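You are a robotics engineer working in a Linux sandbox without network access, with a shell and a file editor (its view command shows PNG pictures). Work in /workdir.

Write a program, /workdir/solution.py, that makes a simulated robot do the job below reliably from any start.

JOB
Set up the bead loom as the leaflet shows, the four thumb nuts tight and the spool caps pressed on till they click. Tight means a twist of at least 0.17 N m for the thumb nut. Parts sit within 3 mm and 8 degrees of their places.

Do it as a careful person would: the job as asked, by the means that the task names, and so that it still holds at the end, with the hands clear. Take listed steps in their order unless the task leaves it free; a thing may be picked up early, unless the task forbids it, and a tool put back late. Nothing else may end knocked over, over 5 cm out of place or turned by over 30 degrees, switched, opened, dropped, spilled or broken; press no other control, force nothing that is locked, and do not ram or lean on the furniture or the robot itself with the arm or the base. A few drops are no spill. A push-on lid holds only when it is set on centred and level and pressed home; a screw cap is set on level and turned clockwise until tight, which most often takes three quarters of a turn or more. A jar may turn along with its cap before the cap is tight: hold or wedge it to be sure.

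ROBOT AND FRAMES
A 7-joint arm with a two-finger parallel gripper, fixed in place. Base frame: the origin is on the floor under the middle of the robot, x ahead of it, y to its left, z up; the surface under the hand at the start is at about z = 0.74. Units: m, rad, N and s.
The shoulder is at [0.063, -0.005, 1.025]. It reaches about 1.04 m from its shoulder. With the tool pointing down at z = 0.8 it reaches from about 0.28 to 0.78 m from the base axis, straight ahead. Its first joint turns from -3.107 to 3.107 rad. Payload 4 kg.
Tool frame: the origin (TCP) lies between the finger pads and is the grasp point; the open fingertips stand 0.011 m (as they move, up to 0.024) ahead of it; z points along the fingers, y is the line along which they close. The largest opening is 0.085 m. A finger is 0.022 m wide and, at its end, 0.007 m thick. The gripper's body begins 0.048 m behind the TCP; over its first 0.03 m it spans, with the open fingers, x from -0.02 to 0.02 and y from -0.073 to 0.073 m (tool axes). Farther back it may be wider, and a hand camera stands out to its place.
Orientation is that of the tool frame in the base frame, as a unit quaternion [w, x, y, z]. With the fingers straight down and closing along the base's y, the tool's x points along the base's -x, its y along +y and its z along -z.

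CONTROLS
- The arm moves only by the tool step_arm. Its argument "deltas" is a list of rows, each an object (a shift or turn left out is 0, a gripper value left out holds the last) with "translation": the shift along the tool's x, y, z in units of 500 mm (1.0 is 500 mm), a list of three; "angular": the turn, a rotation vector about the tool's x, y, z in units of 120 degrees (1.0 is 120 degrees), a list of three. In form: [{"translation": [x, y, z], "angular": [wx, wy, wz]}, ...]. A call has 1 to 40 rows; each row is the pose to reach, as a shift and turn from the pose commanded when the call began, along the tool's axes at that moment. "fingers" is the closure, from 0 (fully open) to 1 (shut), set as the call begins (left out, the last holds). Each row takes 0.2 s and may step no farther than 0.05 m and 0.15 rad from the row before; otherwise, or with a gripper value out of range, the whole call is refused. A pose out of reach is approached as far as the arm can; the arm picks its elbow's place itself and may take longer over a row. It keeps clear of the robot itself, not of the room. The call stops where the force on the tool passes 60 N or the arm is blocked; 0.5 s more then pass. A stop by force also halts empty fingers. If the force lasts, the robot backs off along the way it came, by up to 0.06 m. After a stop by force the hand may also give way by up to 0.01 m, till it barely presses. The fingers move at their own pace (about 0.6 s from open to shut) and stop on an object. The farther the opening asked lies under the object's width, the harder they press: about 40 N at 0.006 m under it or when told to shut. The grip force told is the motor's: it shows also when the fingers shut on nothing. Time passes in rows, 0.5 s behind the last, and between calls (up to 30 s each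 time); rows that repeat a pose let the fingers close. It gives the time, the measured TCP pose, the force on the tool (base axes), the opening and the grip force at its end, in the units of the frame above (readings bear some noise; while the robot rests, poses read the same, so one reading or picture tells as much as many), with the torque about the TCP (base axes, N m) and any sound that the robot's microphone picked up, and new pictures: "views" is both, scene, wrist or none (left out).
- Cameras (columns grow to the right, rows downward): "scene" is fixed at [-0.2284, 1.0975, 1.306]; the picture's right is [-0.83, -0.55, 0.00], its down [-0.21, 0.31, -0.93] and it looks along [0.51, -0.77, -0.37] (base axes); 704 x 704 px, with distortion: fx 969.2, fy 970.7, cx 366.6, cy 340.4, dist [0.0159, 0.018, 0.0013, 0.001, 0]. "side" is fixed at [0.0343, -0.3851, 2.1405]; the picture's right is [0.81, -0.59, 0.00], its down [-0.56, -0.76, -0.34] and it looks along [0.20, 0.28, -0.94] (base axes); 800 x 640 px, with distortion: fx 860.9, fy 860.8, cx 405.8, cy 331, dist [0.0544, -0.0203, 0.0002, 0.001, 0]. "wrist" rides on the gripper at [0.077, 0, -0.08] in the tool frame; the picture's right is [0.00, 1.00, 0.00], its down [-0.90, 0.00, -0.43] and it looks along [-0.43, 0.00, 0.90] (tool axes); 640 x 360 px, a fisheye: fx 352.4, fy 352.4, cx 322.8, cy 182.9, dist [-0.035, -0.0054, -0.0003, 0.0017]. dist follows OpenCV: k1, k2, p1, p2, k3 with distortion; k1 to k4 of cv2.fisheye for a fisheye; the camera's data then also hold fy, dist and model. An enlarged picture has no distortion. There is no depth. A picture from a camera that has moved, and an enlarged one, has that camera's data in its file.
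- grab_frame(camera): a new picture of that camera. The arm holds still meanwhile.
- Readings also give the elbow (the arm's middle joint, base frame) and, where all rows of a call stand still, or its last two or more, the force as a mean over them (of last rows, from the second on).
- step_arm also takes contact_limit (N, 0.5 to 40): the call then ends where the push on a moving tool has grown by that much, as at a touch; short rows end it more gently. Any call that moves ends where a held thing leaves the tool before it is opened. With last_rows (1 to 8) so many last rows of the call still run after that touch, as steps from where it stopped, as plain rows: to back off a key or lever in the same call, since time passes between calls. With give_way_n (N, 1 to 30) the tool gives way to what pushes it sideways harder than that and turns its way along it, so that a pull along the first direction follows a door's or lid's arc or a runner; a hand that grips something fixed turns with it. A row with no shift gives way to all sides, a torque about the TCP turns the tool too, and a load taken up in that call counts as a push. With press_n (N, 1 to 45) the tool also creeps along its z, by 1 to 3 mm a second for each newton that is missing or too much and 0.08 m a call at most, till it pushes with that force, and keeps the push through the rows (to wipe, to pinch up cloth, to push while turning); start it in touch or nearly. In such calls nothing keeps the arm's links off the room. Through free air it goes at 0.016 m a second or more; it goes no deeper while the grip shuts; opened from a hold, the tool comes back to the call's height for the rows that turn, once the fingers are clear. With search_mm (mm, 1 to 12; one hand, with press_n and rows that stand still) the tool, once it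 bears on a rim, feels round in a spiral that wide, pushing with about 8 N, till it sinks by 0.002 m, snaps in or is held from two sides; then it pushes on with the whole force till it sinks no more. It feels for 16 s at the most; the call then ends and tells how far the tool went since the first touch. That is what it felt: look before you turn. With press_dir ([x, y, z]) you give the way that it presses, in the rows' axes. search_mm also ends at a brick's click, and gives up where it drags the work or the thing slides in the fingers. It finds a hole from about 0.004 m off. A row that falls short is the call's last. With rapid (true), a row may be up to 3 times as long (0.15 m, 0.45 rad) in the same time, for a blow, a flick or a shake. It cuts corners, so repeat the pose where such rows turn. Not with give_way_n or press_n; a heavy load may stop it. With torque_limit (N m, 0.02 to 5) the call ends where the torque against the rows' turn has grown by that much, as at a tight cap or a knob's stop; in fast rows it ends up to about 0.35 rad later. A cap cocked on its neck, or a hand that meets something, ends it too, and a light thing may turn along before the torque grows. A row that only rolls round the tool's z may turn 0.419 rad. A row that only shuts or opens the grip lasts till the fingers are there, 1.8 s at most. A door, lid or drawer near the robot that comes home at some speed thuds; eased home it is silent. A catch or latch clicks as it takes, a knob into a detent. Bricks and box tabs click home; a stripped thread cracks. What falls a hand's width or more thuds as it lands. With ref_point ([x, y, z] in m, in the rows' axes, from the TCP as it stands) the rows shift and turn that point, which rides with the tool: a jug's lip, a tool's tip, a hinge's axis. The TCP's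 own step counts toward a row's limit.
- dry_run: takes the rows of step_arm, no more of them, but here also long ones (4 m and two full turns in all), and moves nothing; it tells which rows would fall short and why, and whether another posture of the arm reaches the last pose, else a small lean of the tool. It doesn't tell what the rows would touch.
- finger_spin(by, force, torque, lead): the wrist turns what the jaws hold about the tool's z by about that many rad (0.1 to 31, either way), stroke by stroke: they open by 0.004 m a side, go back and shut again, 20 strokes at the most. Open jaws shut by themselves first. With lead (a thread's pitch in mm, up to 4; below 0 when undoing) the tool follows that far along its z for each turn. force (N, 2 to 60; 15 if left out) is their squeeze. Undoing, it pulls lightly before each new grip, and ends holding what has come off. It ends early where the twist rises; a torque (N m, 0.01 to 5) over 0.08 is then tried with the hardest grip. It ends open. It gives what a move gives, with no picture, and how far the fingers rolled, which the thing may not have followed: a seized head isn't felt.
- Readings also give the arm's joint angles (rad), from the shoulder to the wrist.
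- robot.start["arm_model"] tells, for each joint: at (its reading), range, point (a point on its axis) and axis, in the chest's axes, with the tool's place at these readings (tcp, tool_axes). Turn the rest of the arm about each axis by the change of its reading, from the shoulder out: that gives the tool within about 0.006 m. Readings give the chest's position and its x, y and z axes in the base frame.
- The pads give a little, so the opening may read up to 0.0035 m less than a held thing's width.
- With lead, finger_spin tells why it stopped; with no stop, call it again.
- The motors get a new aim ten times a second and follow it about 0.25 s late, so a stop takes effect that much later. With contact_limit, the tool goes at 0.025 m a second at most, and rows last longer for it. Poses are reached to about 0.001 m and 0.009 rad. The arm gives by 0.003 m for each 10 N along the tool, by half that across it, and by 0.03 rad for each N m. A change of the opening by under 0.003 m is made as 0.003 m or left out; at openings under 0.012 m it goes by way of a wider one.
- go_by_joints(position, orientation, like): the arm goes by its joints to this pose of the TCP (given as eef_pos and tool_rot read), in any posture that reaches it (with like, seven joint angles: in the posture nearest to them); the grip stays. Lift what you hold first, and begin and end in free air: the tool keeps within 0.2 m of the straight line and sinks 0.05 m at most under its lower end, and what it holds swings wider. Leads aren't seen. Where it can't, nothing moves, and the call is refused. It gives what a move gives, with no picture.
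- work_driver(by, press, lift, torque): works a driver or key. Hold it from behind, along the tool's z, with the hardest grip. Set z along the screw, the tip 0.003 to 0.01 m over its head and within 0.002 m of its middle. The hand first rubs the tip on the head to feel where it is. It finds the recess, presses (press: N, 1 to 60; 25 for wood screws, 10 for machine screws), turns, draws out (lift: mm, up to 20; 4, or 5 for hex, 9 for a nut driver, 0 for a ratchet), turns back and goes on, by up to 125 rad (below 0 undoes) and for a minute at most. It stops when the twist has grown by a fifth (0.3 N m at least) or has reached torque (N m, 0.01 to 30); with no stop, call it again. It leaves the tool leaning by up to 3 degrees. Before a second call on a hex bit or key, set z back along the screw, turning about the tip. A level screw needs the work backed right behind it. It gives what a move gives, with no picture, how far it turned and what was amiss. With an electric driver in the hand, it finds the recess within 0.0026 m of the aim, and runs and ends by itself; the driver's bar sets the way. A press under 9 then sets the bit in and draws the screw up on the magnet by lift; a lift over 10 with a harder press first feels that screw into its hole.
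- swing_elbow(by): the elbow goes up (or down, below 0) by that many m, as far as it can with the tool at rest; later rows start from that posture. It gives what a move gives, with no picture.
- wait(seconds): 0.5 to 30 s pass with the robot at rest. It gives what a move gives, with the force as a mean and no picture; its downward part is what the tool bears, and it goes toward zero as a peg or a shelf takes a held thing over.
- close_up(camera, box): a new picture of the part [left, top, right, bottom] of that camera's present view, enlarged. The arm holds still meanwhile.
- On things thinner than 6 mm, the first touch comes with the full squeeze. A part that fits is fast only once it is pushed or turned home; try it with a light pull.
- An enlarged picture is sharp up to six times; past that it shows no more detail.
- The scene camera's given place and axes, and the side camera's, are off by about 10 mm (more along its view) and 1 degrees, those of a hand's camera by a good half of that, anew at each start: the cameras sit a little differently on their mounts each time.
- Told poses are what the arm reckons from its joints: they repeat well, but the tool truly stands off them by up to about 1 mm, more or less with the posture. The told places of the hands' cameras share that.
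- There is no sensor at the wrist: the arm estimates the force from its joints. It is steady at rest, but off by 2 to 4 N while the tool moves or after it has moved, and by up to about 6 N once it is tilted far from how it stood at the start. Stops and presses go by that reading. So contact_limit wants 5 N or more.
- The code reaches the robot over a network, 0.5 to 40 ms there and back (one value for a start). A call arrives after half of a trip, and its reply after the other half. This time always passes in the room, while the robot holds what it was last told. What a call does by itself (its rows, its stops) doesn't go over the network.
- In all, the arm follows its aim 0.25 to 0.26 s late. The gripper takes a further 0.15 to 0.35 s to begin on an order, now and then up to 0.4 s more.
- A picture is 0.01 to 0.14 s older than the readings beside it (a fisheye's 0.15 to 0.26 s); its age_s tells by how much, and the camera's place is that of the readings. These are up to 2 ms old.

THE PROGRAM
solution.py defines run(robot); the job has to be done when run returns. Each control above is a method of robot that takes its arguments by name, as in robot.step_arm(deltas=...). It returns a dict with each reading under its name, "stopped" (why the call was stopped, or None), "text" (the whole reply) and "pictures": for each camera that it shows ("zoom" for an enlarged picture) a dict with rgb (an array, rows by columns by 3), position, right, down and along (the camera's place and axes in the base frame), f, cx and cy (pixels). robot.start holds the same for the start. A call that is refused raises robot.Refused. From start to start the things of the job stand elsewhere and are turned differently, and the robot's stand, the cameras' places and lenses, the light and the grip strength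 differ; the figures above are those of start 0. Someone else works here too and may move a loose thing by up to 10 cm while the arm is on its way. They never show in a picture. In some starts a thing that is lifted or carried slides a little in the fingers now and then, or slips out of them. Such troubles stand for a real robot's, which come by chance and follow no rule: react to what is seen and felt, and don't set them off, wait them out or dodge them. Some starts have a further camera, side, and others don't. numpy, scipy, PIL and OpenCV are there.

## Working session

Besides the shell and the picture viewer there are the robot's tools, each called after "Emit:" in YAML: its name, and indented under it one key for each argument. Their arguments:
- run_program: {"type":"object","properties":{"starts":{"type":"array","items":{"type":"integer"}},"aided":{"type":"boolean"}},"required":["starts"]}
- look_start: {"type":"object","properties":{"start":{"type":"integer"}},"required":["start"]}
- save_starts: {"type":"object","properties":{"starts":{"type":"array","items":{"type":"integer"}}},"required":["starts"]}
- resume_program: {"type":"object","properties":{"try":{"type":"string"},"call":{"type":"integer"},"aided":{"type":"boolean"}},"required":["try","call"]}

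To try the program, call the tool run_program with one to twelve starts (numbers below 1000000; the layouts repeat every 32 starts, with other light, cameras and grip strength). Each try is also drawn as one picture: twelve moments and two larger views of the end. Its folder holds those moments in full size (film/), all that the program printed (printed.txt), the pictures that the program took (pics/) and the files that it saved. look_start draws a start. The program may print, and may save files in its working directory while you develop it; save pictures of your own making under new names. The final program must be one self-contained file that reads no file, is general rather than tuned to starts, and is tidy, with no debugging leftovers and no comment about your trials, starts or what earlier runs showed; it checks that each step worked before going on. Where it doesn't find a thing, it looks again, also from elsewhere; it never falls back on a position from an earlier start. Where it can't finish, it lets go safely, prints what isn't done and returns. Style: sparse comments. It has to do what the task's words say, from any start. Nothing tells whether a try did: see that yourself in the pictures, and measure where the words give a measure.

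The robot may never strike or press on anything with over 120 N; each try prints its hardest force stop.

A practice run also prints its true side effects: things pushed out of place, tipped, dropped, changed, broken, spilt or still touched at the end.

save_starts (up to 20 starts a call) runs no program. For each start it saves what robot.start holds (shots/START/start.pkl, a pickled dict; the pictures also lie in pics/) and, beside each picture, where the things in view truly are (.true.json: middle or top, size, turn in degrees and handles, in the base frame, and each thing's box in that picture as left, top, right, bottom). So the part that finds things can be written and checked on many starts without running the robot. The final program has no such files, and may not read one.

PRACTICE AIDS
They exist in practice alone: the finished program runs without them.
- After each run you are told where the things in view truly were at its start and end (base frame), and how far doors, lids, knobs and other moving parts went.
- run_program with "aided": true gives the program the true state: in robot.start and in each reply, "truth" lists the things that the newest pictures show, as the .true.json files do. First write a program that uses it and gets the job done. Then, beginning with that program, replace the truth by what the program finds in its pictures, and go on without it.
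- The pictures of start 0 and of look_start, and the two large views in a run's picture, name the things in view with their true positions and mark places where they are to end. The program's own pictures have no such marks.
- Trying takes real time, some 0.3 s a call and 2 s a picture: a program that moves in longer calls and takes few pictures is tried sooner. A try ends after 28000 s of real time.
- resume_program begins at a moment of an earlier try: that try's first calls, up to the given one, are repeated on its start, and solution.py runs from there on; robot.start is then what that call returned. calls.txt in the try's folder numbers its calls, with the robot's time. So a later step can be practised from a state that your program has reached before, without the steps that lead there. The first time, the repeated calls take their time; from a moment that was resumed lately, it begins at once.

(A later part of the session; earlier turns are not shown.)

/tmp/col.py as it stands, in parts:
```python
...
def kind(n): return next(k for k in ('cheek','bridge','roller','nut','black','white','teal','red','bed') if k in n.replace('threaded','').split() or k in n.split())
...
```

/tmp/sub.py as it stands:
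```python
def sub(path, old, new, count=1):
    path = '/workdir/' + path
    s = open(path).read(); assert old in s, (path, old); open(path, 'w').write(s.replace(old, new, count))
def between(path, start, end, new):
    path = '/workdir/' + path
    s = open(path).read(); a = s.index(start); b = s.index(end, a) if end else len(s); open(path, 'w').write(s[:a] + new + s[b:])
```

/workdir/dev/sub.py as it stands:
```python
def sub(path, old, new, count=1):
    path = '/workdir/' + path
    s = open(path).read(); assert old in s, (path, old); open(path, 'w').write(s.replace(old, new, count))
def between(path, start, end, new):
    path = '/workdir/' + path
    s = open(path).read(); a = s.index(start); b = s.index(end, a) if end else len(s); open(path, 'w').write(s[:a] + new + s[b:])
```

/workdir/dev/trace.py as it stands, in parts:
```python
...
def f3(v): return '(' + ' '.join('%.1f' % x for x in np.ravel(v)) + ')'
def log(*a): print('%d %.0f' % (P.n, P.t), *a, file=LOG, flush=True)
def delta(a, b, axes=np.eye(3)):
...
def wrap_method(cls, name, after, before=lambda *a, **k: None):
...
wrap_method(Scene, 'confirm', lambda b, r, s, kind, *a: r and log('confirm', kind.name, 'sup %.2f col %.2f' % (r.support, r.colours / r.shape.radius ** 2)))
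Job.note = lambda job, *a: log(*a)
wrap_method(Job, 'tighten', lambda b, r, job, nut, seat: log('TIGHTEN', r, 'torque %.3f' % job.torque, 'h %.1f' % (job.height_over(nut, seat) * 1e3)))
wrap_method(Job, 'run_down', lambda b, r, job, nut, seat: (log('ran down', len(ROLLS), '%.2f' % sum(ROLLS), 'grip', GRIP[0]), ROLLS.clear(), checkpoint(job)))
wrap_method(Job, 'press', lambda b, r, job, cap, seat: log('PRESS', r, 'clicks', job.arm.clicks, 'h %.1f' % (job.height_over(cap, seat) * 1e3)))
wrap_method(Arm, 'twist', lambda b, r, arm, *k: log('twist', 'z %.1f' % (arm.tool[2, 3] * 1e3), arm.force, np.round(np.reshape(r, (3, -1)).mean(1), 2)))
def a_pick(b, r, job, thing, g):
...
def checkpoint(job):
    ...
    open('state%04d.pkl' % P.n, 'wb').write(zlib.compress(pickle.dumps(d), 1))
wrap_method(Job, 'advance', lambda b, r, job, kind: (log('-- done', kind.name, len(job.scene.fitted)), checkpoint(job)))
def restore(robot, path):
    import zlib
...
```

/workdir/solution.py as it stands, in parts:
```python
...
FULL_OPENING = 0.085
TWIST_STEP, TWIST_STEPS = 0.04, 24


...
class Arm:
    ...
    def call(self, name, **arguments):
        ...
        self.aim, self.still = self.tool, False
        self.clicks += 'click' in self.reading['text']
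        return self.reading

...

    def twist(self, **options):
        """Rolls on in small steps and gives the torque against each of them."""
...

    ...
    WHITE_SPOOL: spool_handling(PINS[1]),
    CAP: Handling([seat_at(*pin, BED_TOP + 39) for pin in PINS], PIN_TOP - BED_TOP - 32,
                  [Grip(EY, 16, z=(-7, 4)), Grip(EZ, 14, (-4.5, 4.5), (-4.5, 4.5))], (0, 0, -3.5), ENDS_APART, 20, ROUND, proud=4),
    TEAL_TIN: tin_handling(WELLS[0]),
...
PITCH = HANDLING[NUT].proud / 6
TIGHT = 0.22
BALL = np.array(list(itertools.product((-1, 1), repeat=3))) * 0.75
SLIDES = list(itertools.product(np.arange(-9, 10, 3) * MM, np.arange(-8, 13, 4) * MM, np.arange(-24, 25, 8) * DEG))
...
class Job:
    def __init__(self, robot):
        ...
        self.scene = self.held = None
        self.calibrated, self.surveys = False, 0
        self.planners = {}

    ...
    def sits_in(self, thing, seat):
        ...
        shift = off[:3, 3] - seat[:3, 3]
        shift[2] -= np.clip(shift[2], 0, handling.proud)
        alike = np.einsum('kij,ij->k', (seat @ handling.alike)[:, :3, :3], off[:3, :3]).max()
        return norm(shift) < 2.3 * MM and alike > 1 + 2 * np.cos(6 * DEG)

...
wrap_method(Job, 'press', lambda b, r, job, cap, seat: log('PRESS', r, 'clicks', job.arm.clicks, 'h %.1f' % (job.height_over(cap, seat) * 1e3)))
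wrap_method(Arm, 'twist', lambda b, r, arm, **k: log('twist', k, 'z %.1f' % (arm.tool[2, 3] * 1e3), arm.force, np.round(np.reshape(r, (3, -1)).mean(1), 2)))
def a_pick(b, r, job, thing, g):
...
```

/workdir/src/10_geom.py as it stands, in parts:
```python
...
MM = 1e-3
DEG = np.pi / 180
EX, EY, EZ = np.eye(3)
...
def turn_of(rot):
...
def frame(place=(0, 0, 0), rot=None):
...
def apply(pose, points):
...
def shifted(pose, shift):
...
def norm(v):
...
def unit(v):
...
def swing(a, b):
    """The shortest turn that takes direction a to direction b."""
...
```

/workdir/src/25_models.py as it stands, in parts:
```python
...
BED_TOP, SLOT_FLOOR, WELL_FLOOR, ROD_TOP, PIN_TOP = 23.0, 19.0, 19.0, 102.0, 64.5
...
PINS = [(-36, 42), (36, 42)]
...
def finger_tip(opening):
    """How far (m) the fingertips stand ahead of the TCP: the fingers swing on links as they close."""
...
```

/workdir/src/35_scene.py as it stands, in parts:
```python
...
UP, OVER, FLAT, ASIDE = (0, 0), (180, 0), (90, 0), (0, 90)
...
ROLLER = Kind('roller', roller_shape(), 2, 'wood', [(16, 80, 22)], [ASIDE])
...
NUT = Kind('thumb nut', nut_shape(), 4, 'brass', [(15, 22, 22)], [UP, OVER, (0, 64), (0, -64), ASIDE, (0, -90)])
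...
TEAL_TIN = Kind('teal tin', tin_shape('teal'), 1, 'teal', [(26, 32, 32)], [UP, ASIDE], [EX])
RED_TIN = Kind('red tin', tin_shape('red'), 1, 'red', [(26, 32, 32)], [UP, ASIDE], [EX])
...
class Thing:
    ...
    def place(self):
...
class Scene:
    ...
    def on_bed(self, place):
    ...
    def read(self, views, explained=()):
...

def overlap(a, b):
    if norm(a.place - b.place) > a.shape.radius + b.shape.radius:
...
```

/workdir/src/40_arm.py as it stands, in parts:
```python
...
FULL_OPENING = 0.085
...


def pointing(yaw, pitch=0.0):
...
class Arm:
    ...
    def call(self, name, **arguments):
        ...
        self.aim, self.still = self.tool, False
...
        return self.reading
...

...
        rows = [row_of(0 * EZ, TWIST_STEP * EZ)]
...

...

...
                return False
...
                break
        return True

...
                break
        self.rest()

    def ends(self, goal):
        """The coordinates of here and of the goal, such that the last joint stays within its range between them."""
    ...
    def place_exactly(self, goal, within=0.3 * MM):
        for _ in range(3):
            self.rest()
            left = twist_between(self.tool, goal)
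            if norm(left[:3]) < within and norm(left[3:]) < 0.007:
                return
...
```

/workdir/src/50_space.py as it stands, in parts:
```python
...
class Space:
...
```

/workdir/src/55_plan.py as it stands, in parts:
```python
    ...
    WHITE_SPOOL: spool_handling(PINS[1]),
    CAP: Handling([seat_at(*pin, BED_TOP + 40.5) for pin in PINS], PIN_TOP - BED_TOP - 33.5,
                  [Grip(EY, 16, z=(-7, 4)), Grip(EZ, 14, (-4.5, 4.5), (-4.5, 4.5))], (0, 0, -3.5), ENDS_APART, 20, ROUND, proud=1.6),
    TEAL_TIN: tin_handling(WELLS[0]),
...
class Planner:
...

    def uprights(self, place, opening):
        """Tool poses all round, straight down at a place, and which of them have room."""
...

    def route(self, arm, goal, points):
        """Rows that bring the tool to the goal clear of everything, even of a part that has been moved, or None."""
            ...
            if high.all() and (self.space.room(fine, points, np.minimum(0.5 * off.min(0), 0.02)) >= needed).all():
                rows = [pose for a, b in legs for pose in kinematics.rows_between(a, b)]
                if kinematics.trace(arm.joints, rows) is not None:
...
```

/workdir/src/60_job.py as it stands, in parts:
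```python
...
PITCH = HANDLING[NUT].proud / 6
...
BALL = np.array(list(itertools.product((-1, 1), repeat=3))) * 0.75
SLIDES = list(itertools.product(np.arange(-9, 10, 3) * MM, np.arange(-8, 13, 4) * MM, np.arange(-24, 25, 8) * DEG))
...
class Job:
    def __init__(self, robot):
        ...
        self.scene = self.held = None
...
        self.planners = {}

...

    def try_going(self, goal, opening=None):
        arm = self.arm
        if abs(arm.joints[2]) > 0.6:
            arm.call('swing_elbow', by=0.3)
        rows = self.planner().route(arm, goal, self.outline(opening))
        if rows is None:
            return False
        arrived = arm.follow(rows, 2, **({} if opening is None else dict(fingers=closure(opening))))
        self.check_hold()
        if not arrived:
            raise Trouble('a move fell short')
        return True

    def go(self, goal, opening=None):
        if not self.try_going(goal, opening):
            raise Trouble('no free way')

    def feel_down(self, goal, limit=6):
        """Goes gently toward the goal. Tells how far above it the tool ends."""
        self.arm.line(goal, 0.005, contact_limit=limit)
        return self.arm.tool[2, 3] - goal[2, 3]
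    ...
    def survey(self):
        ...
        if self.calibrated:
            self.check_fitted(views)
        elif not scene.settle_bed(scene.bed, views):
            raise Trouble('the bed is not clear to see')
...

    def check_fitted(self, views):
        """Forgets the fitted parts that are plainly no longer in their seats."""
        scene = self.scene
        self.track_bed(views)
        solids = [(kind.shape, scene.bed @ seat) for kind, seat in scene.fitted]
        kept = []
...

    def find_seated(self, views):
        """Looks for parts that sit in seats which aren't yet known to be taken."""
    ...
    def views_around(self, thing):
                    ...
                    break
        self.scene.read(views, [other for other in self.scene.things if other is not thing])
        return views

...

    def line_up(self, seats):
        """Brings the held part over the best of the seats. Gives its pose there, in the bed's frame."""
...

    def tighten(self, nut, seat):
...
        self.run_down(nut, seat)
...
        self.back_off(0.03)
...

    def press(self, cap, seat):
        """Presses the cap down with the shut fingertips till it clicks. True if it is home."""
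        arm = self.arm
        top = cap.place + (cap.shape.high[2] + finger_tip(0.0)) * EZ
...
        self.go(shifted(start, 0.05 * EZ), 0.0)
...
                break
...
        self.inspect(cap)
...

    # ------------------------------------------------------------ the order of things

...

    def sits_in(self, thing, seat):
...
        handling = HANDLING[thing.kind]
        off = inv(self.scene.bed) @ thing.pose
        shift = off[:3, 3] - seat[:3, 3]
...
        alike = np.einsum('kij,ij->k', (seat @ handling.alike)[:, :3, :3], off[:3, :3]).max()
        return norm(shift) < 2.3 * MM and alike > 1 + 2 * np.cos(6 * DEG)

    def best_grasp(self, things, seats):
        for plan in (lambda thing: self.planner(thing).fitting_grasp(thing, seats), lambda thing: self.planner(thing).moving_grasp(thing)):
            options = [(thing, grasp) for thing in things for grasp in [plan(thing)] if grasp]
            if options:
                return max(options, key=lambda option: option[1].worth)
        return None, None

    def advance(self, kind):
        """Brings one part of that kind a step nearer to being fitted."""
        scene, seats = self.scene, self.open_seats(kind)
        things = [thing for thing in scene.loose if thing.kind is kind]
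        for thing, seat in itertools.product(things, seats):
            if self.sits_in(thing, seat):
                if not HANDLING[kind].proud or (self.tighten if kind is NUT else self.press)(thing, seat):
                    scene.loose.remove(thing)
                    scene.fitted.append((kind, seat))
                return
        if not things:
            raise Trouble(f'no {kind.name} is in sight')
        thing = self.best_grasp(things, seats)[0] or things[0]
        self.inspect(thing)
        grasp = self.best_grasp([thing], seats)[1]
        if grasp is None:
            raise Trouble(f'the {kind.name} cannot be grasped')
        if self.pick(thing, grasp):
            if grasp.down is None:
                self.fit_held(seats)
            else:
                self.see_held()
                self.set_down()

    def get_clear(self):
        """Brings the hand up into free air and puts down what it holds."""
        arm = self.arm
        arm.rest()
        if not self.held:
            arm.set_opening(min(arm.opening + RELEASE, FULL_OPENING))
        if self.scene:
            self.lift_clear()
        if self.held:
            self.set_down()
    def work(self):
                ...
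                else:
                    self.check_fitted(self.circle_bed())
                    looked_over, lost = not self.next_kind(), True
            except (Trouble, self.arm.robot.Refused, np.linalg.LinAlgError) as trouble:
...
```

Emit:
resume_program:
  try: "035_start4"
  call: 424
  aided: true

```text
start 4: the program ran to its end; ended at 1016 s after 527 calls; force stops 0; side effects: none; picture: runs/036_start4/film.png
truly, at the start (base frame, m): loom bed middle [0.64, 0.08, 0.791], turned -90.0 degrees; loom cheek middle [0.568, 0.482, 0.779], turned 175.0 degrees; loom cheek middle [0.758, 0.246, 0.77], turned 37.0 degrees; loom cheek middle [0.653, 0.487, 0.779], turned 7.0 degrees; loom cheek middle [0.842, 0.353, 0.77], turned -160.0 degrees; warp roller middle [0.525, 0.258, 0.751], turned 87.0 degrees; spring bridge middle [0.715, -0.235, 0.757], turned 180.0 degrees; black thread spool middle [0.422, -0.3, 0.753], turned -92.0 degrees; teal seed bead tin middle [0.484, 0.345, 0.76], turned 90.0 degrees; warp roller middle [0.543, 0.39, 0.76], turned 180.0 degrees; spring bridge middle [0.606, -0.252, 0.757], turned 99.0 degrees; white thread spool middle [0.463, -0.197, 0.765], turned -54.0 degrees; red seed bead tin middle [0.47, 0.449, 0.76], turned 68.0 degrees; thumb nut middle [0.587, -0.113, 0.751], turned -66.0 degrees; thumb nut middle [0.555, -0.191, 0.757], turned -72.0 degrees; thumb nut middle [0.666, -0.115, 0.751], turned 38.0 degrees
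truly, at the end (base frame, m): loom bed middle [0.639, 0.081, 0.791], turned -90.0 degrees; loom cheek middle [0.689, -0.044, 0.789], turned -90.0 degrees; loom cheek middle [0.588, 0.206, 0.789], turned 90.0 degrees; loom cheek middle [0.688, 0.206, 0.789], turned 90.0 degrees; loom cheek middle [0.589, -0.044, 0.789], turned -90.0 degrees; warp roller middle [0.638, 0.217, 0.807], turned 90.0 degrees; spring bridge middle [0.638, 0.196, 0.827], turned -91.0 degrees; black thread spool middle [0.422, -0.3, 0.753], turned -92.0 degrees; teal seed bead tin middle [0.484, 0.345, 0.76], turned 90.0 degrees; warp roller middle [0.639, -0.055, 0.807], turned 90.0 degrees; spring bridge middle [0.64, -0.034, 0.827], turned 90.0 degrees; white thread spool middle [0.463, -0.197, 0.765], turned -54.0 degrees; red seed bead tin middle [0.47, 0.449, 0.76], turned 68.0 degrees; thumb nut middle [0.587, -0.113, 0.751], turned -66.0 degrees; thumb nut middle [0.589, 0.196, 0.839], turned -48.0 degrees; thumb nut middle [0.666, -0.115, 0.751], turned 38.0 degrees
```

```bash
cd /workdir && cat runs/036_start4/log.txt | sed 's/, \[0.5[0-9]*, 0.[12][0-9]*\])//' | cut -c1-160 | head -60
```

```text
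33 656 idle (324.0 [-0.07 -0.11  0.12] sd 0.05 [ 0.3 -0.2 -1.5] (0.3 -0.3 18.1) tilt (-0.3 0.0) 0.0356
51 670 grip (324.0 [ 0.02 -0.08  0.19] sd 0.08 [-2.6  1.6 -1.2] (-0.8 1.3 18.1) tilt (-0.7 0.1) 0.0248
68 681 grip (323.0 [ 0.01 -0.05  0.2 ] sd 0.06 [-1.3  1.8 -1.3] (-0.8 1.4 18.2) tilt (-0.2 0.3) 0.0248
85 693 grip (322.0 [ 0.07 -0.08  0.22] sd 0.05 [-1.4  2.9 -1.4] (-0.3 1.1 18.2) tilt (-0.4 0.2) 0.0248
102 705 grip (322.0 [ 0.11 -0.05  0.14] sd 0.05 [-2.5  2.5 -0.3] (0.5 1.0 18.3) tilt (-0.4 0.2) 0.0245
115 714 undo (323.0 [ 0.03 -0.16 -0.12] sd 0.07 [ 0.3  3.  -0.6] (1.4 1.0 18.6) tilt (-0.0 0.1) 0.0248
128 722 undo (324.0 [ 0.08 -0.12 -0.01] sd 0.07 [ 1.   3.3 -0.8] (1.1 1.4 18.6) tilt (-0.3 -0.0) 0.0248
141 731 undo (324.0 [ 0.1  -0.11 -0.01] sd 0.05 [-0.7  5.4 -1.1] (0.3 1.7 18.3) tilt (-0.2 0.2) 0.0248
154 740 undo (325.0 [0.08 0.03 0.02] sd 0.04 [-2.1  3.   0.2] (0.0 1.7 18.3) tilt (-0.5 0.1) 0.0248
167 749 undo (326.0 [ 0.08 -0.05  0.01] sd 0.07 [-2.6  4.  -1.5] (-0.8 1.3 18.0) tilt (-0.5 0.2) 0.0245
180 758 redo (326.0 [0.09 0.03 0.21] sd 0.10 [-2.9  2.9 -1.1] (-1.0 0.7 18.1) tilt (-0.5 -0.2) 0.0248
193 767 redo (325.0 [ 0.08 -0.04  0.25] sd 0.04 [-1.8  1.8 -0.1] (-0.6 0.9 18.0) tilt (-0.1 0.2) 0.0248
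206 776 redo (325.0 [0.   0.03 0.26] sd 0.06 [-4.1  1.6 -0.7] (-0.4 0.9 17.9) tilt (-0.4 0.3) 0.0245
219 784 redo (324.0 [0.04 0.03 0.19] sd 0.05 [-3.4  2.  -1.2] (-0.4 0.8 17.8) tilt (-0.2 0.1) 0.0248
232 793 redo (324.0 [ 0.1  -0.01  0.19] sd 0.04 [-0.9  1.8 -0.9] (-0.1 1.0 17.9) tilt (-0.4 0.2) 0.0248
245 802 redo (324.0 [0.16 0.02 0.1 ] sd 0.05 [-1.7  2.9  0. ] (0.3 0.6 17.9) tilt (-0.2 0.2) 0.0245
258 811 redo (323.0 [ 0.11 -0.15  0.23] sd 0.08 [-0.9 -0.1  1.2] (0.4 0.4 18.1) tilt (-0.2 0.1) 0.0248
279 831 down (323.0 [0.24 0.16 0.1 ] sd 0.05 [-1.   1.3 42.4] (-0.1 0.6 25.5) tilt (0.3 0.2) 0.0095
279 831   aim (-7.6 -4.7 -36.6) (-0.8 1.8 0.0)
292 840   top (319.0 [ 0.17 -0.16  0.22] sd 0.06 [ 0.4  1.5 43.3] (-0.5 0.2 25.4) tilt (0.1 0.0) 0.0095
305 849   top (315.0 [0.18 0.06 0.31] sd 0.06 [-1.2  0.  44.8] (-0.2 0.1 25.4) tilt (-0.1 -0.0) 0.0095
318 858   top (312.0 [ 0.1  -0.01  0.35] sd 0.05 [-0.1  1.9 41.7] (-0.1 -0.6 25.4) tilt (-0.1 0.2) 0.0101
323 861 up (312.0 [ 0.08 -0.14  0.12] sd 0.10 [-1.  -1.2 -2.9] (-0.4 -0.2 38.0) tilt (-0.1 -0.0) 0.0092
341 876 down (312.0 [-0.06  0.16  0.09] sd 0.02 [-1.7 -0.8 44.2] (0.5 -0.6 25.1) tilt (0.3 -0.0) 0.0
341 876   aim (-7.6 -3.4 -35.6) (-0.5 1.4 0.0)
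354 885   top (312.0 [-0.09 -0.02  0.28] sd 0.11 [-1.6 -1.3 44.6] (1.1 -0.6 25.1) tilt (-0.0 0.1) 0.0
367 894   top (312.0 [ 0.16 -0.13  0.36] sd 0.07 [-2.9 -1.7 44.9] (1.2 -0.4 25.1) tilt (0.1 -0.2) 0.0
380 903   top (312.0 [ 0.04 -0.05  0.38] sd 0.08 [-2.8  0.3 43.5] (1.4 -0.4 25.1) tilt (-0.2 0.1) 0.0
385 906 up (312.0 [-0.04 -0.06  0.12] sd 0.03 [-1.5  0.1 -1.7] (1.4 0.5 37.7) tilt (-0.5 -0.1) 0.0
403 922 down (312.0 [0.11 0.13 0.07] sd 0.07 [-1.4 -1.3 44.2] (-0.1 -0.5 25.6) tilt (0.1 0.0) 0.0101
403 922   aim (-7.5 -3.2 -36.1) (-0.8 2.1 0.0)
416 931   top (311.0 [ 0.01 -0.01  0.39] sd 0.07 [-1.1 -1.8 43.3] (-0.7 -0.2 25.5) tilt (0.1 -0.1) 0.0104
429 940   top (311.0 [ 0.13 -0.05  0.34] sd 0.06 [ 0.8 -0.9 44.1] (-0.9 -0.3 25.3) tilt (-0.1 -0.1) 0.0104
442 948   top (311.0 [ 0.2  -0.1   0.41] sd 0.11 [-0.2  0.4 43. ] (-1.2 -0.3 25.5) tilt (0.0 0.0) 0.0104
447 952 up (311.0 [ 0.06 -0.08  0.12] sd 0.08 [-1.8 -0.2 -2.8] (0.3 -0.9 37.6) tilt (-0.1 0.1) 0.0101
472 975 grip (311.0 [0.04 0.1  0.17] sd 0.07 [-2.6  0.6  0.6] (-0.6 0.8 17.6) tilt (0.2 -0.1) 0.0245
489 987 grip (310.0 [0.14 0.11 0.22] sd 0.04 [-2.3  2.5 -0.5] (-0.5 0.8 17.4) tilt (0.3 0.2) 0.0248
506 999 undo (311.0 [ 0.08 -0.01 -0.01] sd 0.05 [-2.1  2.8  1.3] (-0.3 1.1 17.2) tilt (0.1 0.0) 0.0245
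523 1010 undo (312.0 [0.11 0.06 0.02] sd 0.03 [-2.9  2.2  0. ] (-0.4 1.2 17.2) tilt (0.3 -0.1) 0.0248
527 1016 cpu 2
```

```bash
cd /workdir; cat > /tmp/e.py <<'EOF'
exec(open('/workdir/dev/sub.py').read())
between('src/40_arm.py', "    def twist(self, **options):", "    def ends(self, goal):", '''    def twist(self, steps, push=None):
        """Rolls on in small steps, in free air or under a push, and gives the torque against each step."""
        rows = [row_of(0 * EZ, TWIST_STEP * EZ)]
        replies = [self.call('step_arm', deltas=rows) if push is None else self.bear(push, TWIST_STEP, 0.5) for _ in range(steps)]
        return [reply['wrist_torque'][2] for reply in replies]

    def bear(self, push, roll=0.0, gain=1.0):
        """One step toward feeling that force with the tool upright. The arm gives, so the aim has to lead it."""
        shift = np.clip((self.force - push) * [0.13, 0.13, 0.27], -5, 5) * MM
        tilt, back = turn_of(swing(self.tool[:3, 2], -EZ)), gain * self.tool[:3, :3].T
        return self.call('step_arm', deltas=[row_of(back @ shift, back @ tilt + roll * EZ)])

    def bear_down(self, push, lowest, until_click=False):
        """Builds up that push. False if the tool sinks below that height instead."""
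        clicks = self.clicks
        for _ in range(24):
            self.bear(push)
            if self.tool[2, 3] < lowest:
                return False
            if self.force[2] > push[2] - 2.5 or (until_click and self.clicks > clicks):
                break
        return True

    def ease_off(self, idle):
        top = self.tool[2, 3] + 8 * MM
        for _ in range(24):
            self.bear(idle - 20 * EZ)
            if self.tool[2, 3] > top:
                break
        self.rest()

''')
sub('src/40_arm.py', "TWIST_STEP, TWIST_STEPS = 0.04, 24\n", "TWIST_STEP = 0.025\n")
sub('src/40_arm.py', "self.clicks += 'click' in self.reading['text']", "self.clicks += any(word in self.reading['text'] for word in ('click', 'snap'))")
between('src/60_job.py', "    def tighten(self, nut, seat):", "    # ------------------------------------------------------------ the order of things", '''    def tighten(self, nut, seat):
        """Screws the nut on. The pads may slip before it is tight, so the last twist is given with the fingertips
        pressed on its top. True if the nut is down and that twist was hard enough."""
        arm, home = self.arm, self.scene.bed @ seat
        self.run_down(nut, seat)
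        top = np.r_[nut.place[:2], home[2, 3] + nut.shape.high[2] + finger_tip(TIPS_APART)]
        start, _ = self.turning_room(nut, top, TIPS_APART, 0.8)
        self.go(shifted(start, 0.02 * EZ), TIPS_APART)
        unloaded = np.mean(arm.twist(24))
        arm.place_exactly(shifted(start, 9 * MM * EZ))
        idle = arm.force
        pressed = arm.bear_down(idle + 48 * EZ, top[2] - 5 * MM)
        self.torque = np.mean(arm.twist(30, idle + 48 * EZ)[12:]) - unloaded if pressed else 0.0
        height = arm.tool[2, 3] - top[2] + PAD_GIVE
        arm.ease_off(idle)
        self.back_off(0.03)
        if height < -3 * MM:
            raise Trouble('the fingertips missed the nut')
        nut.pose = frame([*nut.place[:2], home[2, 3] + height], home[:3, :3])
        return self.torque > TIGHT and height < 1.5 * MM

    def press(self, cap, seat):
        """Presses the cap down with the shut fingertips till it clicks. True if it is home."""
        arm = self.arm
        top = cap.place + (cap.shape.high[2] + finger_tip(0.0)) * EZ
        start, _ = self.turning_room(cap, top, 0.0, 0.0)
        self.go(shifted(start, 0.05 * EZ), 0.0)
        self.feel_down(shifted(start, 5 * MM * EZ))
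        arm.place_exactly(shifted(start, 3 * MM * EZ))
        idle = arm.force
        for force in (20, 35, 52):
            if not arm.bear_down(idle + force * EZ, top[2] - 7 * MM, True) or arm.clicks > self.clicks_spent:
                break
        clicked, self.clicks_spent = arm.clicks > self.clicks_spent, arm.clicks
        arm.ease_off(idle)
        self.back_off(0.06)
        self.inspect(cap)
        return self.sits_in(cap, seat) and (clicked or self.height_over(cap, seat) < 0.5 * MM)

''')
sub('src/60_job.py', "TIGHT = 0.22\n", "TIGHT, TIPS_APART, PAD_GIVE = 0.2, 6 * MM, 1.6 * MM\n")
sub('src/60_job.py', "self.calibrated, self.surveys = False, 0\n", "self.calibrated, self.surveys, self.clicks_spent = False, 0, 0\n")
sub('src/60_job.py', '''        for _ in range(3):
            target = self.line_up(seats)
''', '''        for _ in range(3):
            target = self.line_up(seats)
            self.clicks_spent = self.arm.clicks
''')
sub('src/60_job.py', '''        shift[2] -= np.clip(shift[2], 0, handling.proud)
''', '''        if handling.proud:
            return norm(shift[:2]) < 5 * MM and -5 * MM < shift[2] < handling.proud + 5 * MM
''')
sub('src/60_job.py', '''    def sits_in(self, thing, seat):
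''', '''    def sits_in(self, thing, seat):
        """A nut or cap counts as soon as it is on its rod, since lifting it might lift the bed."""
''')
sub('src/55_plan.py', "seat_at(*pin, BED_TOP + 39) for pin in PINS], PIN_TOP - BED_TOP - 32,", "seat_at(*pin, BED_TOP + 40.5) for pin in PINS], PIN_TOP - BED_TOP - 33.5,")
sub('src/55_plan.py', "ROUND, proud=4)", "ROUND, proud=1.6)")
sub('dev/trace.py', "lambda b, r, arm, **k: log('twist', k,", "lambda b, r, arm, *k: log('twist',")
EOF
python3 /tmp/e.py; for k in 0 1 2 3 5; do grep -h " fitted \(roller\|.* tin\)" runs/033_start$k/log.txt | awk '{printf "%s:%s/%s ", substr($4,1,1), $(NF-1), $NF}'; echo; done; awk '$1>=195 && $1<=212 || $1>=395 && $1<=412 || $1>=495 && $1<=515' runs/033_start5/log.txt | cut -c1-190
```

```text
r:0.45/25.9 r:0.54/24.8 r:0.35/17.6 r:0.34/18.1 r:0.39/24.5 r:0.5/21.0 r:0.51/17.9 r:0.61/21.3 r:0.48/17.5 r:0.6/21.7 r:0.45/17.0 r:0.61/17.8 r:0.53/16.8 r:0.55/21.2 r:0.48/16.9 r:0.55/21.4 r:0.53/16.8 r:0.59/22.3 r:0.44/16.9 r:0.54/18.5 t:0.52/107.5 r:0.53/16.7 r:0.6/22.1 t:0.58/107.3 r:0.45/16.8 r:0.62/21.9 t:0.55/107.7 
r:0.42/24.1 r:0.46/19.1 r:0.45/21.7 r:0.54/18.6 r:0.31/24.8 r:0.58/20.2 r:0.57/17.0 r:0.38/20.8 r:0.65/17.4 r:0.46/22.4 r:0.64/18.1 r:0.43/20.1 r:0.56/20.1 r:0.42/23.3 r:0.63/16.8 r:0.42/20.1 
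r:0.44/15.6 r:0.51/18.7 r:0.48/14.5 r:0.55/18.0 r:0.52/14.7 r:0.54/19.4 r:0.56/14.6 r:0.56/17.2 r:0.52/14.0 r:0.44/18.1 r:0.51/14.1 r:0.53/15.8 r:0.5/12.4 r:0.56/13.1 t:0.68/108.8 r:0.66/101.9 
r:0.52/17.5 r:0.53/20.8 r:0.54/17.6 r:0.53/17.4 r:0.57/16.6 r:0.57/19.1 r:0.54/17.1 r:0.55/18.3 
r:0.54/25.1 r:0.61/32.3 r:0.49/24.7 r:0.59/19.2 r:0.53/22.9 r:0.61/23.0 r:0.59/22.2 r:0.58/13.6 r:0.58/20.3 r:0.6/14.1 r:0.57/21.2 r:0.62/14.9 r:0.67/21.1 r:0.53/13.6 r:0.49/20.8 r:0.56/13.6 r:0.58/20.0 r:0.61/14.3 r:0.5/21.5 r:0.56/16.0 r:0.55/20.9 r:0.59/13.2 r:0.55/21.2 r:0.58/14.2 
197 298 inspect cheek (693.6 523.7 779.6) tilt 0 moved (-0.5 -1.2 1.4) sup 0.72 
204 312 pick True lean 31 down w 16.1/16.0 F 19.9 q3 0.21
206 313 held (0.7 -0.1 -0.1)(-0.1 1.0 -0.1) sup 0.86
208 321 XX set_down Trouble('a move fell short')
398 583 inspect bridge (748.7 -234.0 754.8) tilt 0 moved (-0.0 -0.2 0.8) sup 0.86 
404 595 pick True lean 13 down w 17.9/18.0 F 32.6 q3 0.47
406 596 held (-0.2 -0.1 0.1)(-0.0 0.1 0.1) sup 0.89
407 598    ! step_arm stopped in row 8: the held thing left the tool F [1.1, 1.0, 1.9] w 0.0113
408 599 XX set_down Trouble('the bridge slipped out of the fingers')
499 716 confirm bridge sup 0.79 col -0.01
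499 716 bed (0.1 0.2 -0.1)(0.0 -0.0 -0.0) sup 0.88
499 716 inspect bridge (590.0 258.8 825.0) tilt 0 moved (0.2 0.3 0.3) sup 0.79 SEAT (-0.1 -0.5 -0.4) True
499 716 -- done bridge 7
499 716 -- done bridge 8
503 722 inspect thumb nut (603.6 -212.5 756.9) tilt 0 moved (-0.0 -0.4 0.4) sup 0.82 
509 731 pick True lean 0 fit w 24.8/25.8 F 22.4 q3 0.39
510 732    ! step_arm stopped in row 4: the held thing left the tool F [-0.6, 1.2, 1.7] w 0.0191
511 733 XX advance Trouble('the thumb nut slipped out of the fingers')
```

```bash
cd /workdir && sed -n '205,216p' runs/033_start5/calls.txt | cut -c1-200; awk '$1>=180 && $1<=300' runs/033_start5/log.txt | grep -v "fitted\|confirm\| bed " | cut -c1-170; echo; awk '$1>=300 && $1<=440' runs/033_start1/log.txt | grep -v "fitted\|confirm\| bed " | cut -c1-170; echo; awk '$1>=2442' runs/033_start0/log.txt | grep -v "fitted\|confirm\| bed " | cut -c1-150 | head -50
```

```text
205 313.1 s step_arm
206 313.1 s close_up
207 316.8 s step_arm
208 321.1 s step_arm
209 322.2 s step_arm
210 323.9 s step_arm
211 328.1 s step_arm
212 332.2 s step_arm
213 333.7 s step_arm
214 335.9 s step_arm
215 337.0 s step_arm
216 338.3 s step_arm
186 281 held (-0.4 -0.0 0.1)(0.0 -0.7 -0.0) sup 0.86
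186 281 slide True off (0.3 -0.2 0.6)(0.0 -0.6 0.0) F (0.3 0.6 5.8)
193 291 inspect cheek (627.6 16.5 789.2) tilt 0 moved (-0.8 -0.6 0.4) sup 0.85 SEAT (-0.4 0.6 -0.6) True
193 291 -- done cheek 2
193 291 -- done cheek 3
197 298 inspect cheek (693.6 523.7 779.6) tilt 0 moved (-0.5 -1.2 1.4) sup 0.72 
204 312 pick True lean 31 down w 16.1/16.0 F 19.9 q3 0.21
206 313 held (0.7 -0.1 -0.1)(-0.1 1.0 -0.1) sup 0.86
208 321 XX set_down Trouble('a move fell short')
217 340 set down (565.0 -401.9 770.9) tilt 0 lean 32
281 428 inspect cheek (565.1 -402.0 769.5) tilt 0 moved (0.3 -0.5 0.0) sup 0.83 
287 438 pick True lean 0 fit w 16.1/16.0 F 32.6 q3 0.23
292 444 held (-0.3 -0.1 -0.2)(0.2 -0.0 -0.0) sup 0.86

307 434 held (-0.0 0.0 0.4)(0.0 -0.4 0.1) sup 0.86
307 434 slide True off (0.6 -0.0 1.7)(-0.0 -0.3 0.2) F (1.3 2.0 5.4)
313 440 inspect bridge (577.7 113.1 824.9) tilt 0 moved (0.1 0.3 0.4) sup 0.85 SEAT (-0.4 0.8 -1.0) True
313 440 -- done bridge 7
313 440 -- done bridge 8
317 446 inspect thumb nut (454.1 -273.3 757.3) tilt 0 moved (-0.1 0.3 0.4) sup 0.83 
319 449 pick False lean 0 fit w 37.8/25.8 F 0.0 q3 0.09
319 449 -- done thumb nut 8
323 454 XX inspect Trouble('the thumb nut is not where it was')
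387 536 inspect thumb nut (405.2 -335.5 757.8) tilt 2 moved (0.1 -0.1 0.8) sup 0.78 
393 548 pick True lean 2 fit w 25.0/25.8 F 23.6 q3 0.88
399 554 held (0.0 0.2 0.2)(-0.0 0.9 0.0) sup 0.86
408 564 held (-0.0 0.1 0.0)(0.0 0.4 -0.0) sup 0.84
408 564 slide True off (-0.3 0.2 -5.4)(0.3 0.4 -0.2) F (-1.0 0.6 3.6)
414 572 inspect thumb nut (527.9 118.4 846.0) tilt 1 moved (0.6 0.4 0.5) sup 0.84 SEAT (-0.2 0.2 6.1) True
414 572 -- done thumb nut 8

2447 3246 inspect teal tin (324.2 194.3 759.6) tilt 1 moved (0.1 -0.7 0.4) sup 0.77 
2453 3257 pick True lean 1 fit w 37.6/38.2 F 34.7 q3 0.33
2458 3263 held (-0.5 -0.1 -0.1)(0.1 0.6 -0.0) sup 0.93
2465 3273 held (0.2 0.0 -0.2)(0.1 0.2 -0.0) sup 0.94
2465 3273 slide True off (0.5 -0.1 1.0)(0.0 0.2 -0.2) F (-0.3 1.0 3.1)
2472 3282 inspect teal tin (553.3 -154.6 775.9) tilt 3 moved (1.0 -0.0 0.4) sup 0.89 SEAT (-0.4 -1.2 -1.3) True
2472 3282 -- done teal tin 16
2472 3282 -- done teal tin 17
2477 3293 inspect red tin (321.2 383.7 760.1) tilt 1 moved (-0.4 0.2 0.7) sup 0.84 
2484 3306 pick True lean 2 down w 37.2/38.2 F 30.4 q3 0.38
2486 3307 held (-0.2 0.1 -0.2)(0.2 -0.0 -0.0) sup 0.91
2491 3319 set down (395.5 468.2 751.1) tilt 0 lean 1
2491 3319 -- done red tin 17
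2495 3324 inspect red tin (395.6 469.1 750.9) tilt 1 moved (0.1 0.9 -0.3) sup 0.89 
2501 3334 pick True lean 2 down w 37.6/38.2 F 35.2 q3 0.02
2503 3335 held (-0.6 -0.1 -0.2)(-0.2 -0.6 -0.0) sup 0.88
2508 3344 set down (399.1 486.9 751.6) tilt 0 lean 1
2508 3344 -- done red tin 17
2512 3349 inspect red tin (399.7 486.7 751.0) tilt 0 moved (0.5 -0.2 -0.6) sup 0.80 
2518 3359 pick True lean 1 down w 37.6/38.2 F 34.0 q3 -0.06
2520 3360 held (-0.6 -0.1 -0.1)(0.0 -0.6 0.0) sup 0.93
2525 3368 set down (394.7 479.7 750.8) tilt 0 lean 1
2525 3368 -- done red tin 17
2529 3373 inspect red tin (395.4 479.9 750.3) tilt 0 moved (0.7 0.2 -0.5) sup 0.81 
2535 3383 pick True lean 1 down w 37.6/38.2 F 31.1 q3 0.10
2537 3384 held (-0.5 -0.1 -0.6)(0.0 -0.8 -0.0) sup 0.91
2542 3395 set down (397.2 492.8 751.7) tilt 0 lean 0
2542 3395 -- done red tin 17
2546 3401 inspect red tin (396.8 493.3 750.9) tilt 0 moved (-0.4 0.5 -0.8) sup 0.79 
2553 3414 pick True lean 2 down w 37.6/38.2 F 30.5 q3 0.45
2555 3415 held (-0.3 0.0 -0.1)(0.0 -0.1 -0.0) sup 0.89
2560 3427 set down (403.1 487.5 750.9) tilt 0 lean 2
2560 3427 -- done red tin 17
2564 3432 inspect red tin (403.9 488.3 751.1) tilt 0 moved (0.8 0.8 0.2) sup 0.89 
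2570 3444 pick True lean 0 down w 38.0/38.2 F 38.5 q3 0.29
2572 3445 held (0.2 -0.1 -0.2)(-0.1 -0.2 0.0) sup 0.92
2577 3452 set down (394.8 488.4 750.7) tilt 0 lean 0
2577 3452 -- done red tin 17
2581 3458 inspect red tin (395.3 488.0 750.6) tilt 0 moved (0.4 -0.4 -0.1) sup 0.81 
2583 3463 pick False lean 1 down w 50.4/38.2 F 0.1 q3 -0.35
2583 3463 -- done red tin 17
2587 3468 inspect red tin (395.6 487.5 751.3) tilt 1 moved (0.4 -0.5 0.7) sup 0.81 
2594 3482 pick True lean 1 down w 38.0/38.2 F 38.3 q3 0.44
2596 3484 held (-0.4 -0.1 -0.4)(-0.1 0.9 0.0) sup 0.89
2601 3492 set down (400.6 483.3 751.4) tilt 0 lean 1
2601 3492 -- done red tin 17
2668 3571 inspect red tin (401.5 482.3 752.0) tilt 2 moved (0.1 -0.1 1.1) sup 0.72 
2674 3581 pick True lean 5 down w 37.6/38.2 F 30.4 q3 -0.35
2676 3582 held (-0.4 -0.0 0.6)(-0.1 -0.8 -0.0) sup 0.92
2682 3595 set down (406.0 476.6 752.0) tilt 0 lean 4
```

```bash
cd /workdir && cat > /tmp/e.py <<'EOF'
exec(open('/workdir/dev/sub.py').read())
between('src/60_job.py', "    def check_fitted(self, views):", "    def find_seated(self, views):", "")
sub('src/60_job.py', "            self.check_fitted(views)\n", "            self.track_bed(views)\n")
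sub('src/60_job.py', "                    self.check_fitted(self.circle_bed())\n", "                    self.look_over()\n")
between('src/60_job.py', "    def try_going(self", "    def go(self", '''    def try_going(self, goal, opening=None):
        """False if no free way leads to the goal."""
        arm, fingers = self.arm, {} if opening is None else dict(fingers=closure(opening))
        for _ in range(3):
            if abs(arm.joints[2]) > 0.6:
                arm.call('swing_elbow', by=0.3)
            rows = self.planner().route(arm, goal, self.outline(opening), 0.6 if self.held else 1.0)
            if rows is None:
                return False
            arrived = arm.follow(rows, 2, **fingers)
            stopped = arm.reading['stopped']
            self.check_hold()
            if arrived:
                return True
            if stopped and 'left the tool' not in stopped:
                break
            arm.rest()
        raise Trouble('a move fell short')

''')
sub('src/55_plan.py', "    def route(self, arm, goal, points):", "    def route(self, arm, goal, points, pace):")
sub('src/55_plan.py', "for pose in kinematics.rows_between(a, b)]", "for pose in kinematics.rows_between(a, b, pace)]")
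sub('src/55_plan.py', "    def uprights(self, place, opening):", '''    def shove(self, thing, around):
        """The start and the way of a push with the shut fingertips that brings the part to open ground, or None.
        around is the room that is left with the part in its place."""
        random, count, points = self.random, 3000, hand_points(0.0)
        rims = apply(thing.pose, thing.shape.rims)
        rims[:, 2] = rims[:, 2].min() + 2 * MM
        heads, rots = (turns(EZ, random.uniform(0, 2 * np.pi, count)) for _ in range(2))
        behind, ways = random.uniform(0.015, thing.shape.radius + 0.025, count), heads[..., 0] * random.uniform(0.03, 0.08, (count, 1))
        rots = rots @ pointing(0) @ turns(EY, random.uniform(-40, 40, count) * DEG)
        tools = frames(thing.place - heads[..., 0] * behind[:, None] - finger_tip(0.0) * rots[..., 2], rots)
        tools[:, 2, 3] = rims[0, 2] + MM - (rots[:, 2] @ points[:, :3].T).min(1)
        ends = thing.place + ways
        worth = np.minimum(self.space.gap(rims + ways[:, None]).min(1), 0.02) / 0.005 - behind / 0.01 - np.abs(norm(ends[:, :2]) - 0.55) / 0.02
        free = np.flatnonzero((np.minimum(self.ease(tools, 0.05), self.ease(raised(tools, ways), 0.05)) > 0) & (ends[:, 0] > self.scene.front + 0.06))
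        for share in (0.3, 0.65, 1):
            free = free[(self.space.gap(rims + share * ways[free, None]) > 0).all(1)]
            free = free[self.space.room(raised(tools[free], share * ways[free]), points) > MM]
        free = free[around.room(tools[free], points) > MM]
        return max(((tools[k], ways[k], worth[k]) for k in free), key=lambda option: option[2], default=None)

    def uprights(self, place, opening):''')
sub('src/60_job.py', "    def line_up(self, seats):", '''    def shove(self, thing):
        """Pushes a part that can't be grasped toward open ground."""
        option = self.planner(thing).shove(thing, self.planner().space)
        if option is None:
            raise Trouble(f'the {thing.kind.name} cannot be grasped')
        start, way, _ = option
        self.go(shifted(start, 0.04 * EZ), 0.0)
        if self.feel_down(start) < 3 * MM:
            self.arm.line(shifted(start, way), 0.005, contact_limit=10)
            thing.pose = shifted(thing.pose, (self.arm.tool - start)[:3, 3] * [0.9, 0.9, 0])
            self.arm.line(shifted(self.arm.aim, -3 * MM * unit(way)))
        self.back_off()

    def line_up(self, seats):''')
between('src/60_job.py', "    def best_grasp(self", "    def get_clear(self", '''    def best_grasp(self, things, seats):
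        """The part that is best taken now and its grasp: straight to one of the seats if that can be."""
        for plan in (lambda planner, thing: seats and planner.fitting_grasp(thing, seats), Planner.moving_grasp):
            options = [(thing, grasp) for thing in things for grasp in [plan(self.planner(thing), thing)] if grasp]
            if options:
                return max(options, key=lambda option: option[1].worth)
        return None, None

    def seat_of(self, thing):
        return next((seat for seat in self.open_seats(thing.kind) if self.sits_in(thing, seat)), None)

    def secure(self, thing, seat):
        if not HANDLING[thing.kind].proud or (self.tighten if thing.kind is NUT else self.press)(thing, seat):
            self.scene.loose.remove(thing)
            self.scene.fitted.append((thing.kind, seat))

    def carry(self, thing, seats):
        """Takes the part to one of the seats, or else to a better place. False if it can't be grasped."""
        self.inspect(thing)
        if self.seat_of(thing) is not None:
            return True
        grasp = self.best_grasp([thing], seats)[1]
        if grasp and self.pick(thing, grasp):
            if grasp.down is None:
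                self.fit_held(seats)
            else:
                self.see_held()
                self.set_down()
        return grasp is not None

    def advance(self, kind):
        """Brings one part of that kind a step nearer to being fitted, or takes what hinders that out of the way."""
        scene, seats = self.scene, self.open_seats(kind)
        things = [thing for thing in scene.loose if thing.kind is kind]
        for thing in things:
            if self.seat_of(thing) is not None:
                return self.secure(thing, self.seat_of(thing))
        if not things:
            raise Trouble(f'no {kind.name} is in sight')
        movable = [thing for thing in scene.loose if self.seat_of(thing) is None]
        stray = self.best_grasp([thing for thing in movable if scene.on_bed(thing.place)], [])[0]
        thing = stray or self.best_grasp(things, seats)[0] or things[0]
        if not self.carry(thing, seats if thing.kind is kind else []):
            near = [other for other in movable if other is not thing
                    and self.planner(thing).space.gap(thing.place) < thing.shape.radius + 0.03
                    and norm(other.place - thing.place) < thing.shape.radius + other.shape.radius + 0.025]
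            neighbour = self.best_grasp(near, [])[0]
            if neighbour:
                self.carry(neighbour, [])
            else:
                self.shove(thing)

    def look_over(self):
        """Makes sure that the parts that no rod holds are still in their seats."""
        scene = self.scene
        for entry in [entry for entry in scene.fitted if entry[0] in (ROLLER, TEAL_TIN, RED_TIN)]:
            thing = Thing(entry[0], scene.bed @ entry[1])
            scene.fitted = [other for other in scene.fitted if other is not entry]
            scene.loose.append(thing)
            self.inspect(thing)
            if self.sits_in(thing, entry[1]):
                self.secure(thing, entry[1])

''')
sub('src/60_job.py', '''                    and self.planner(thing).space.gap(thing.place) < thing.shape.radius + 0.03
''', '')
sub('src/60_job.py', "if other is not thing\n                    and norm(other.place - thing.place) < thing.shape.radius + other.shape.radius + 0.025]", "if other is not thing and gap_between(thing, other) < 0.03]")
sub('src/35_scene.py', "def overlap(a, b):", '''def gap_between(a, b):
    return norm(apply(a.pose, a.shape.rims)[:, None] - apply(b.pose, b.shape.rims)).min()


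def overlap(a, b):''')
sub('dev/trace.py', "Job.note = lambda job, *a: log(*a)\n", "wrap_method(Job, 'shove', lambda b, r, job, t: log('SHOVE', t.kind.name, f3(t.place * 1e3)))\nwrap_method(Job, 'look_over', lambda b, r, job: log('LOOKED OVER', len(job.scene.fitted)))\n")
sub('dev/trace.py', "wrap_method(Job, 'advance', lambda b, r, job, kind: (log('-- done', kind.name, len(job.scene.fitted)), checkpoint(job)))", "wrap_method(Job, 'advance', lambda b, r, job, kind: (log('-- done', kind.name, len(job.scene.fitted)), checkpoint(job)))\nwrap_method(Arm, 'follow', lambda b, r, arm, poses, *a, **k: r or arm.reading['stopped'] or log('   short', delta(list(poses)[-1], arm.tool), f3(arm.joints)))")
EOF
python3 /tmp/e.py; ./build.sh dev/trace.py; cat dev/t_plan.py; cat > dev/errs.sh <<'EOF'
#!/bin/bash
# errs.sh RUN : short digest of each start of a run
for d in /workdir/runs/$1_start*; do echo "== $(basename $d) $(tail -1 $d/log.txt)"
echo "  tight: $(grep -h TIGHTEN $d/log.txt | awk '{printf "%s:%s/%s ", substr($4,1,1), $6, $8}') caps: $(grep -h PRESS $d/log.txt | awk '{printf "%s:%s/%s ", substr($4,1,1), $6, $8}')"
grep -h "XX\|SHOVE\|pick False\|slide False\|SEAT.*False\|   short\|Traceback\|heard: [^s]\|60 N\|blocked" $d/log.txt | cut -c1-${2:-130} | head -${3:-14}; done
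EOF
chmod +x dev/errs.sh
```

```text
2325 solution.py
exec(open('/workdir/dev/lib.py').read())
import time
def tilt(p): return round(np.arccos(np.clip(p[2,2],-1,1))/DEG)
def rested(thing,pose):
    h=HANDLING[thing.kind]; d=-pose[2,:3]; side=max((s for s,_ in h.rests),key=lambda s:s@d)
    R=swing(pose[:3,:3]@side,-EZ)@pose[:3,:3]; p=pose[:3,3].copy(); p[2]=TABLE+S.floor[cells_of(p)]-(thing.shape.rims@R.T)[:,2].min()
    return frame(p,R)
for k in map(int,sys.argv[1:]):
    rig,views,st,S=load_scene(k); del views; K=Kinematics(start(k)); rnd=np.random.default_rng(0); out=[]; t0=time.time()
    for kind,h in HANDLING.items():
        seats=list(h.seats); moves=0
        while seats:
            things=[t for t in S.loose if t.kind is kind]
            if not things: out.append('NONE '+kind.name); break
            pl={id(t):Planner(K,S,rnd,t) for t in things}
            gs=[(pl[id(t)].fitting_grasp(t,seats),t) for t in things]; gs=[g for g in gs if g[0]]
            if gs:
                g,t=max(gs,key=lambda g:g[0].worth); _,seat,pose=pl[id(t)].seating(kind,seats,g.hold)
                if g.opening-g.width<.01: out.append('tight%s%.0f'%(kind.name.split()[-1],(g.opening-g.width)*1e3))
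                seats=[s for s in seats if s is not seat]; S.loose.remove(t); S.fitted.append((kind,pose)); continue
            gs=[(pl[id(t)].moving_grasp(t),t) for t in things]; gs=[g for g in gs if g[0]]; moves+=1
            if not gs or moves>6:
                out.append('STUCK %s %s seats %s'%(kind.name,[(t.place.round(3).tolist(),tilt(t.pose)) for t in things],[(S.bed@s)[:2,3].round(2).tolist() for s in seats])); [S.loose.remove(t) for t in things]; break
            g,t=max(gs,key=lambda g:g[0].worth); new=g.down@inv(g.hold); r=rested(t,new)
            out.append('%s %d>%d(%d) l%d/%d d%.1f c%.0f'%(kind.name.split()[-1],tilt(t.pose),tilt(r),tilt(new),lean_of(g.pose@g.hold)/DEG,lean_of(g.down)/DEG,(apply(new,t.shape.rims)[:,2].min()-TABLE-S.floor[cells_of(new[:3,3])])*1e3,(g.opening-g.width)*1e3))
            t.pose=r
    print(k,round(time.time()-t0),'; '.join(out),flush=True)
```

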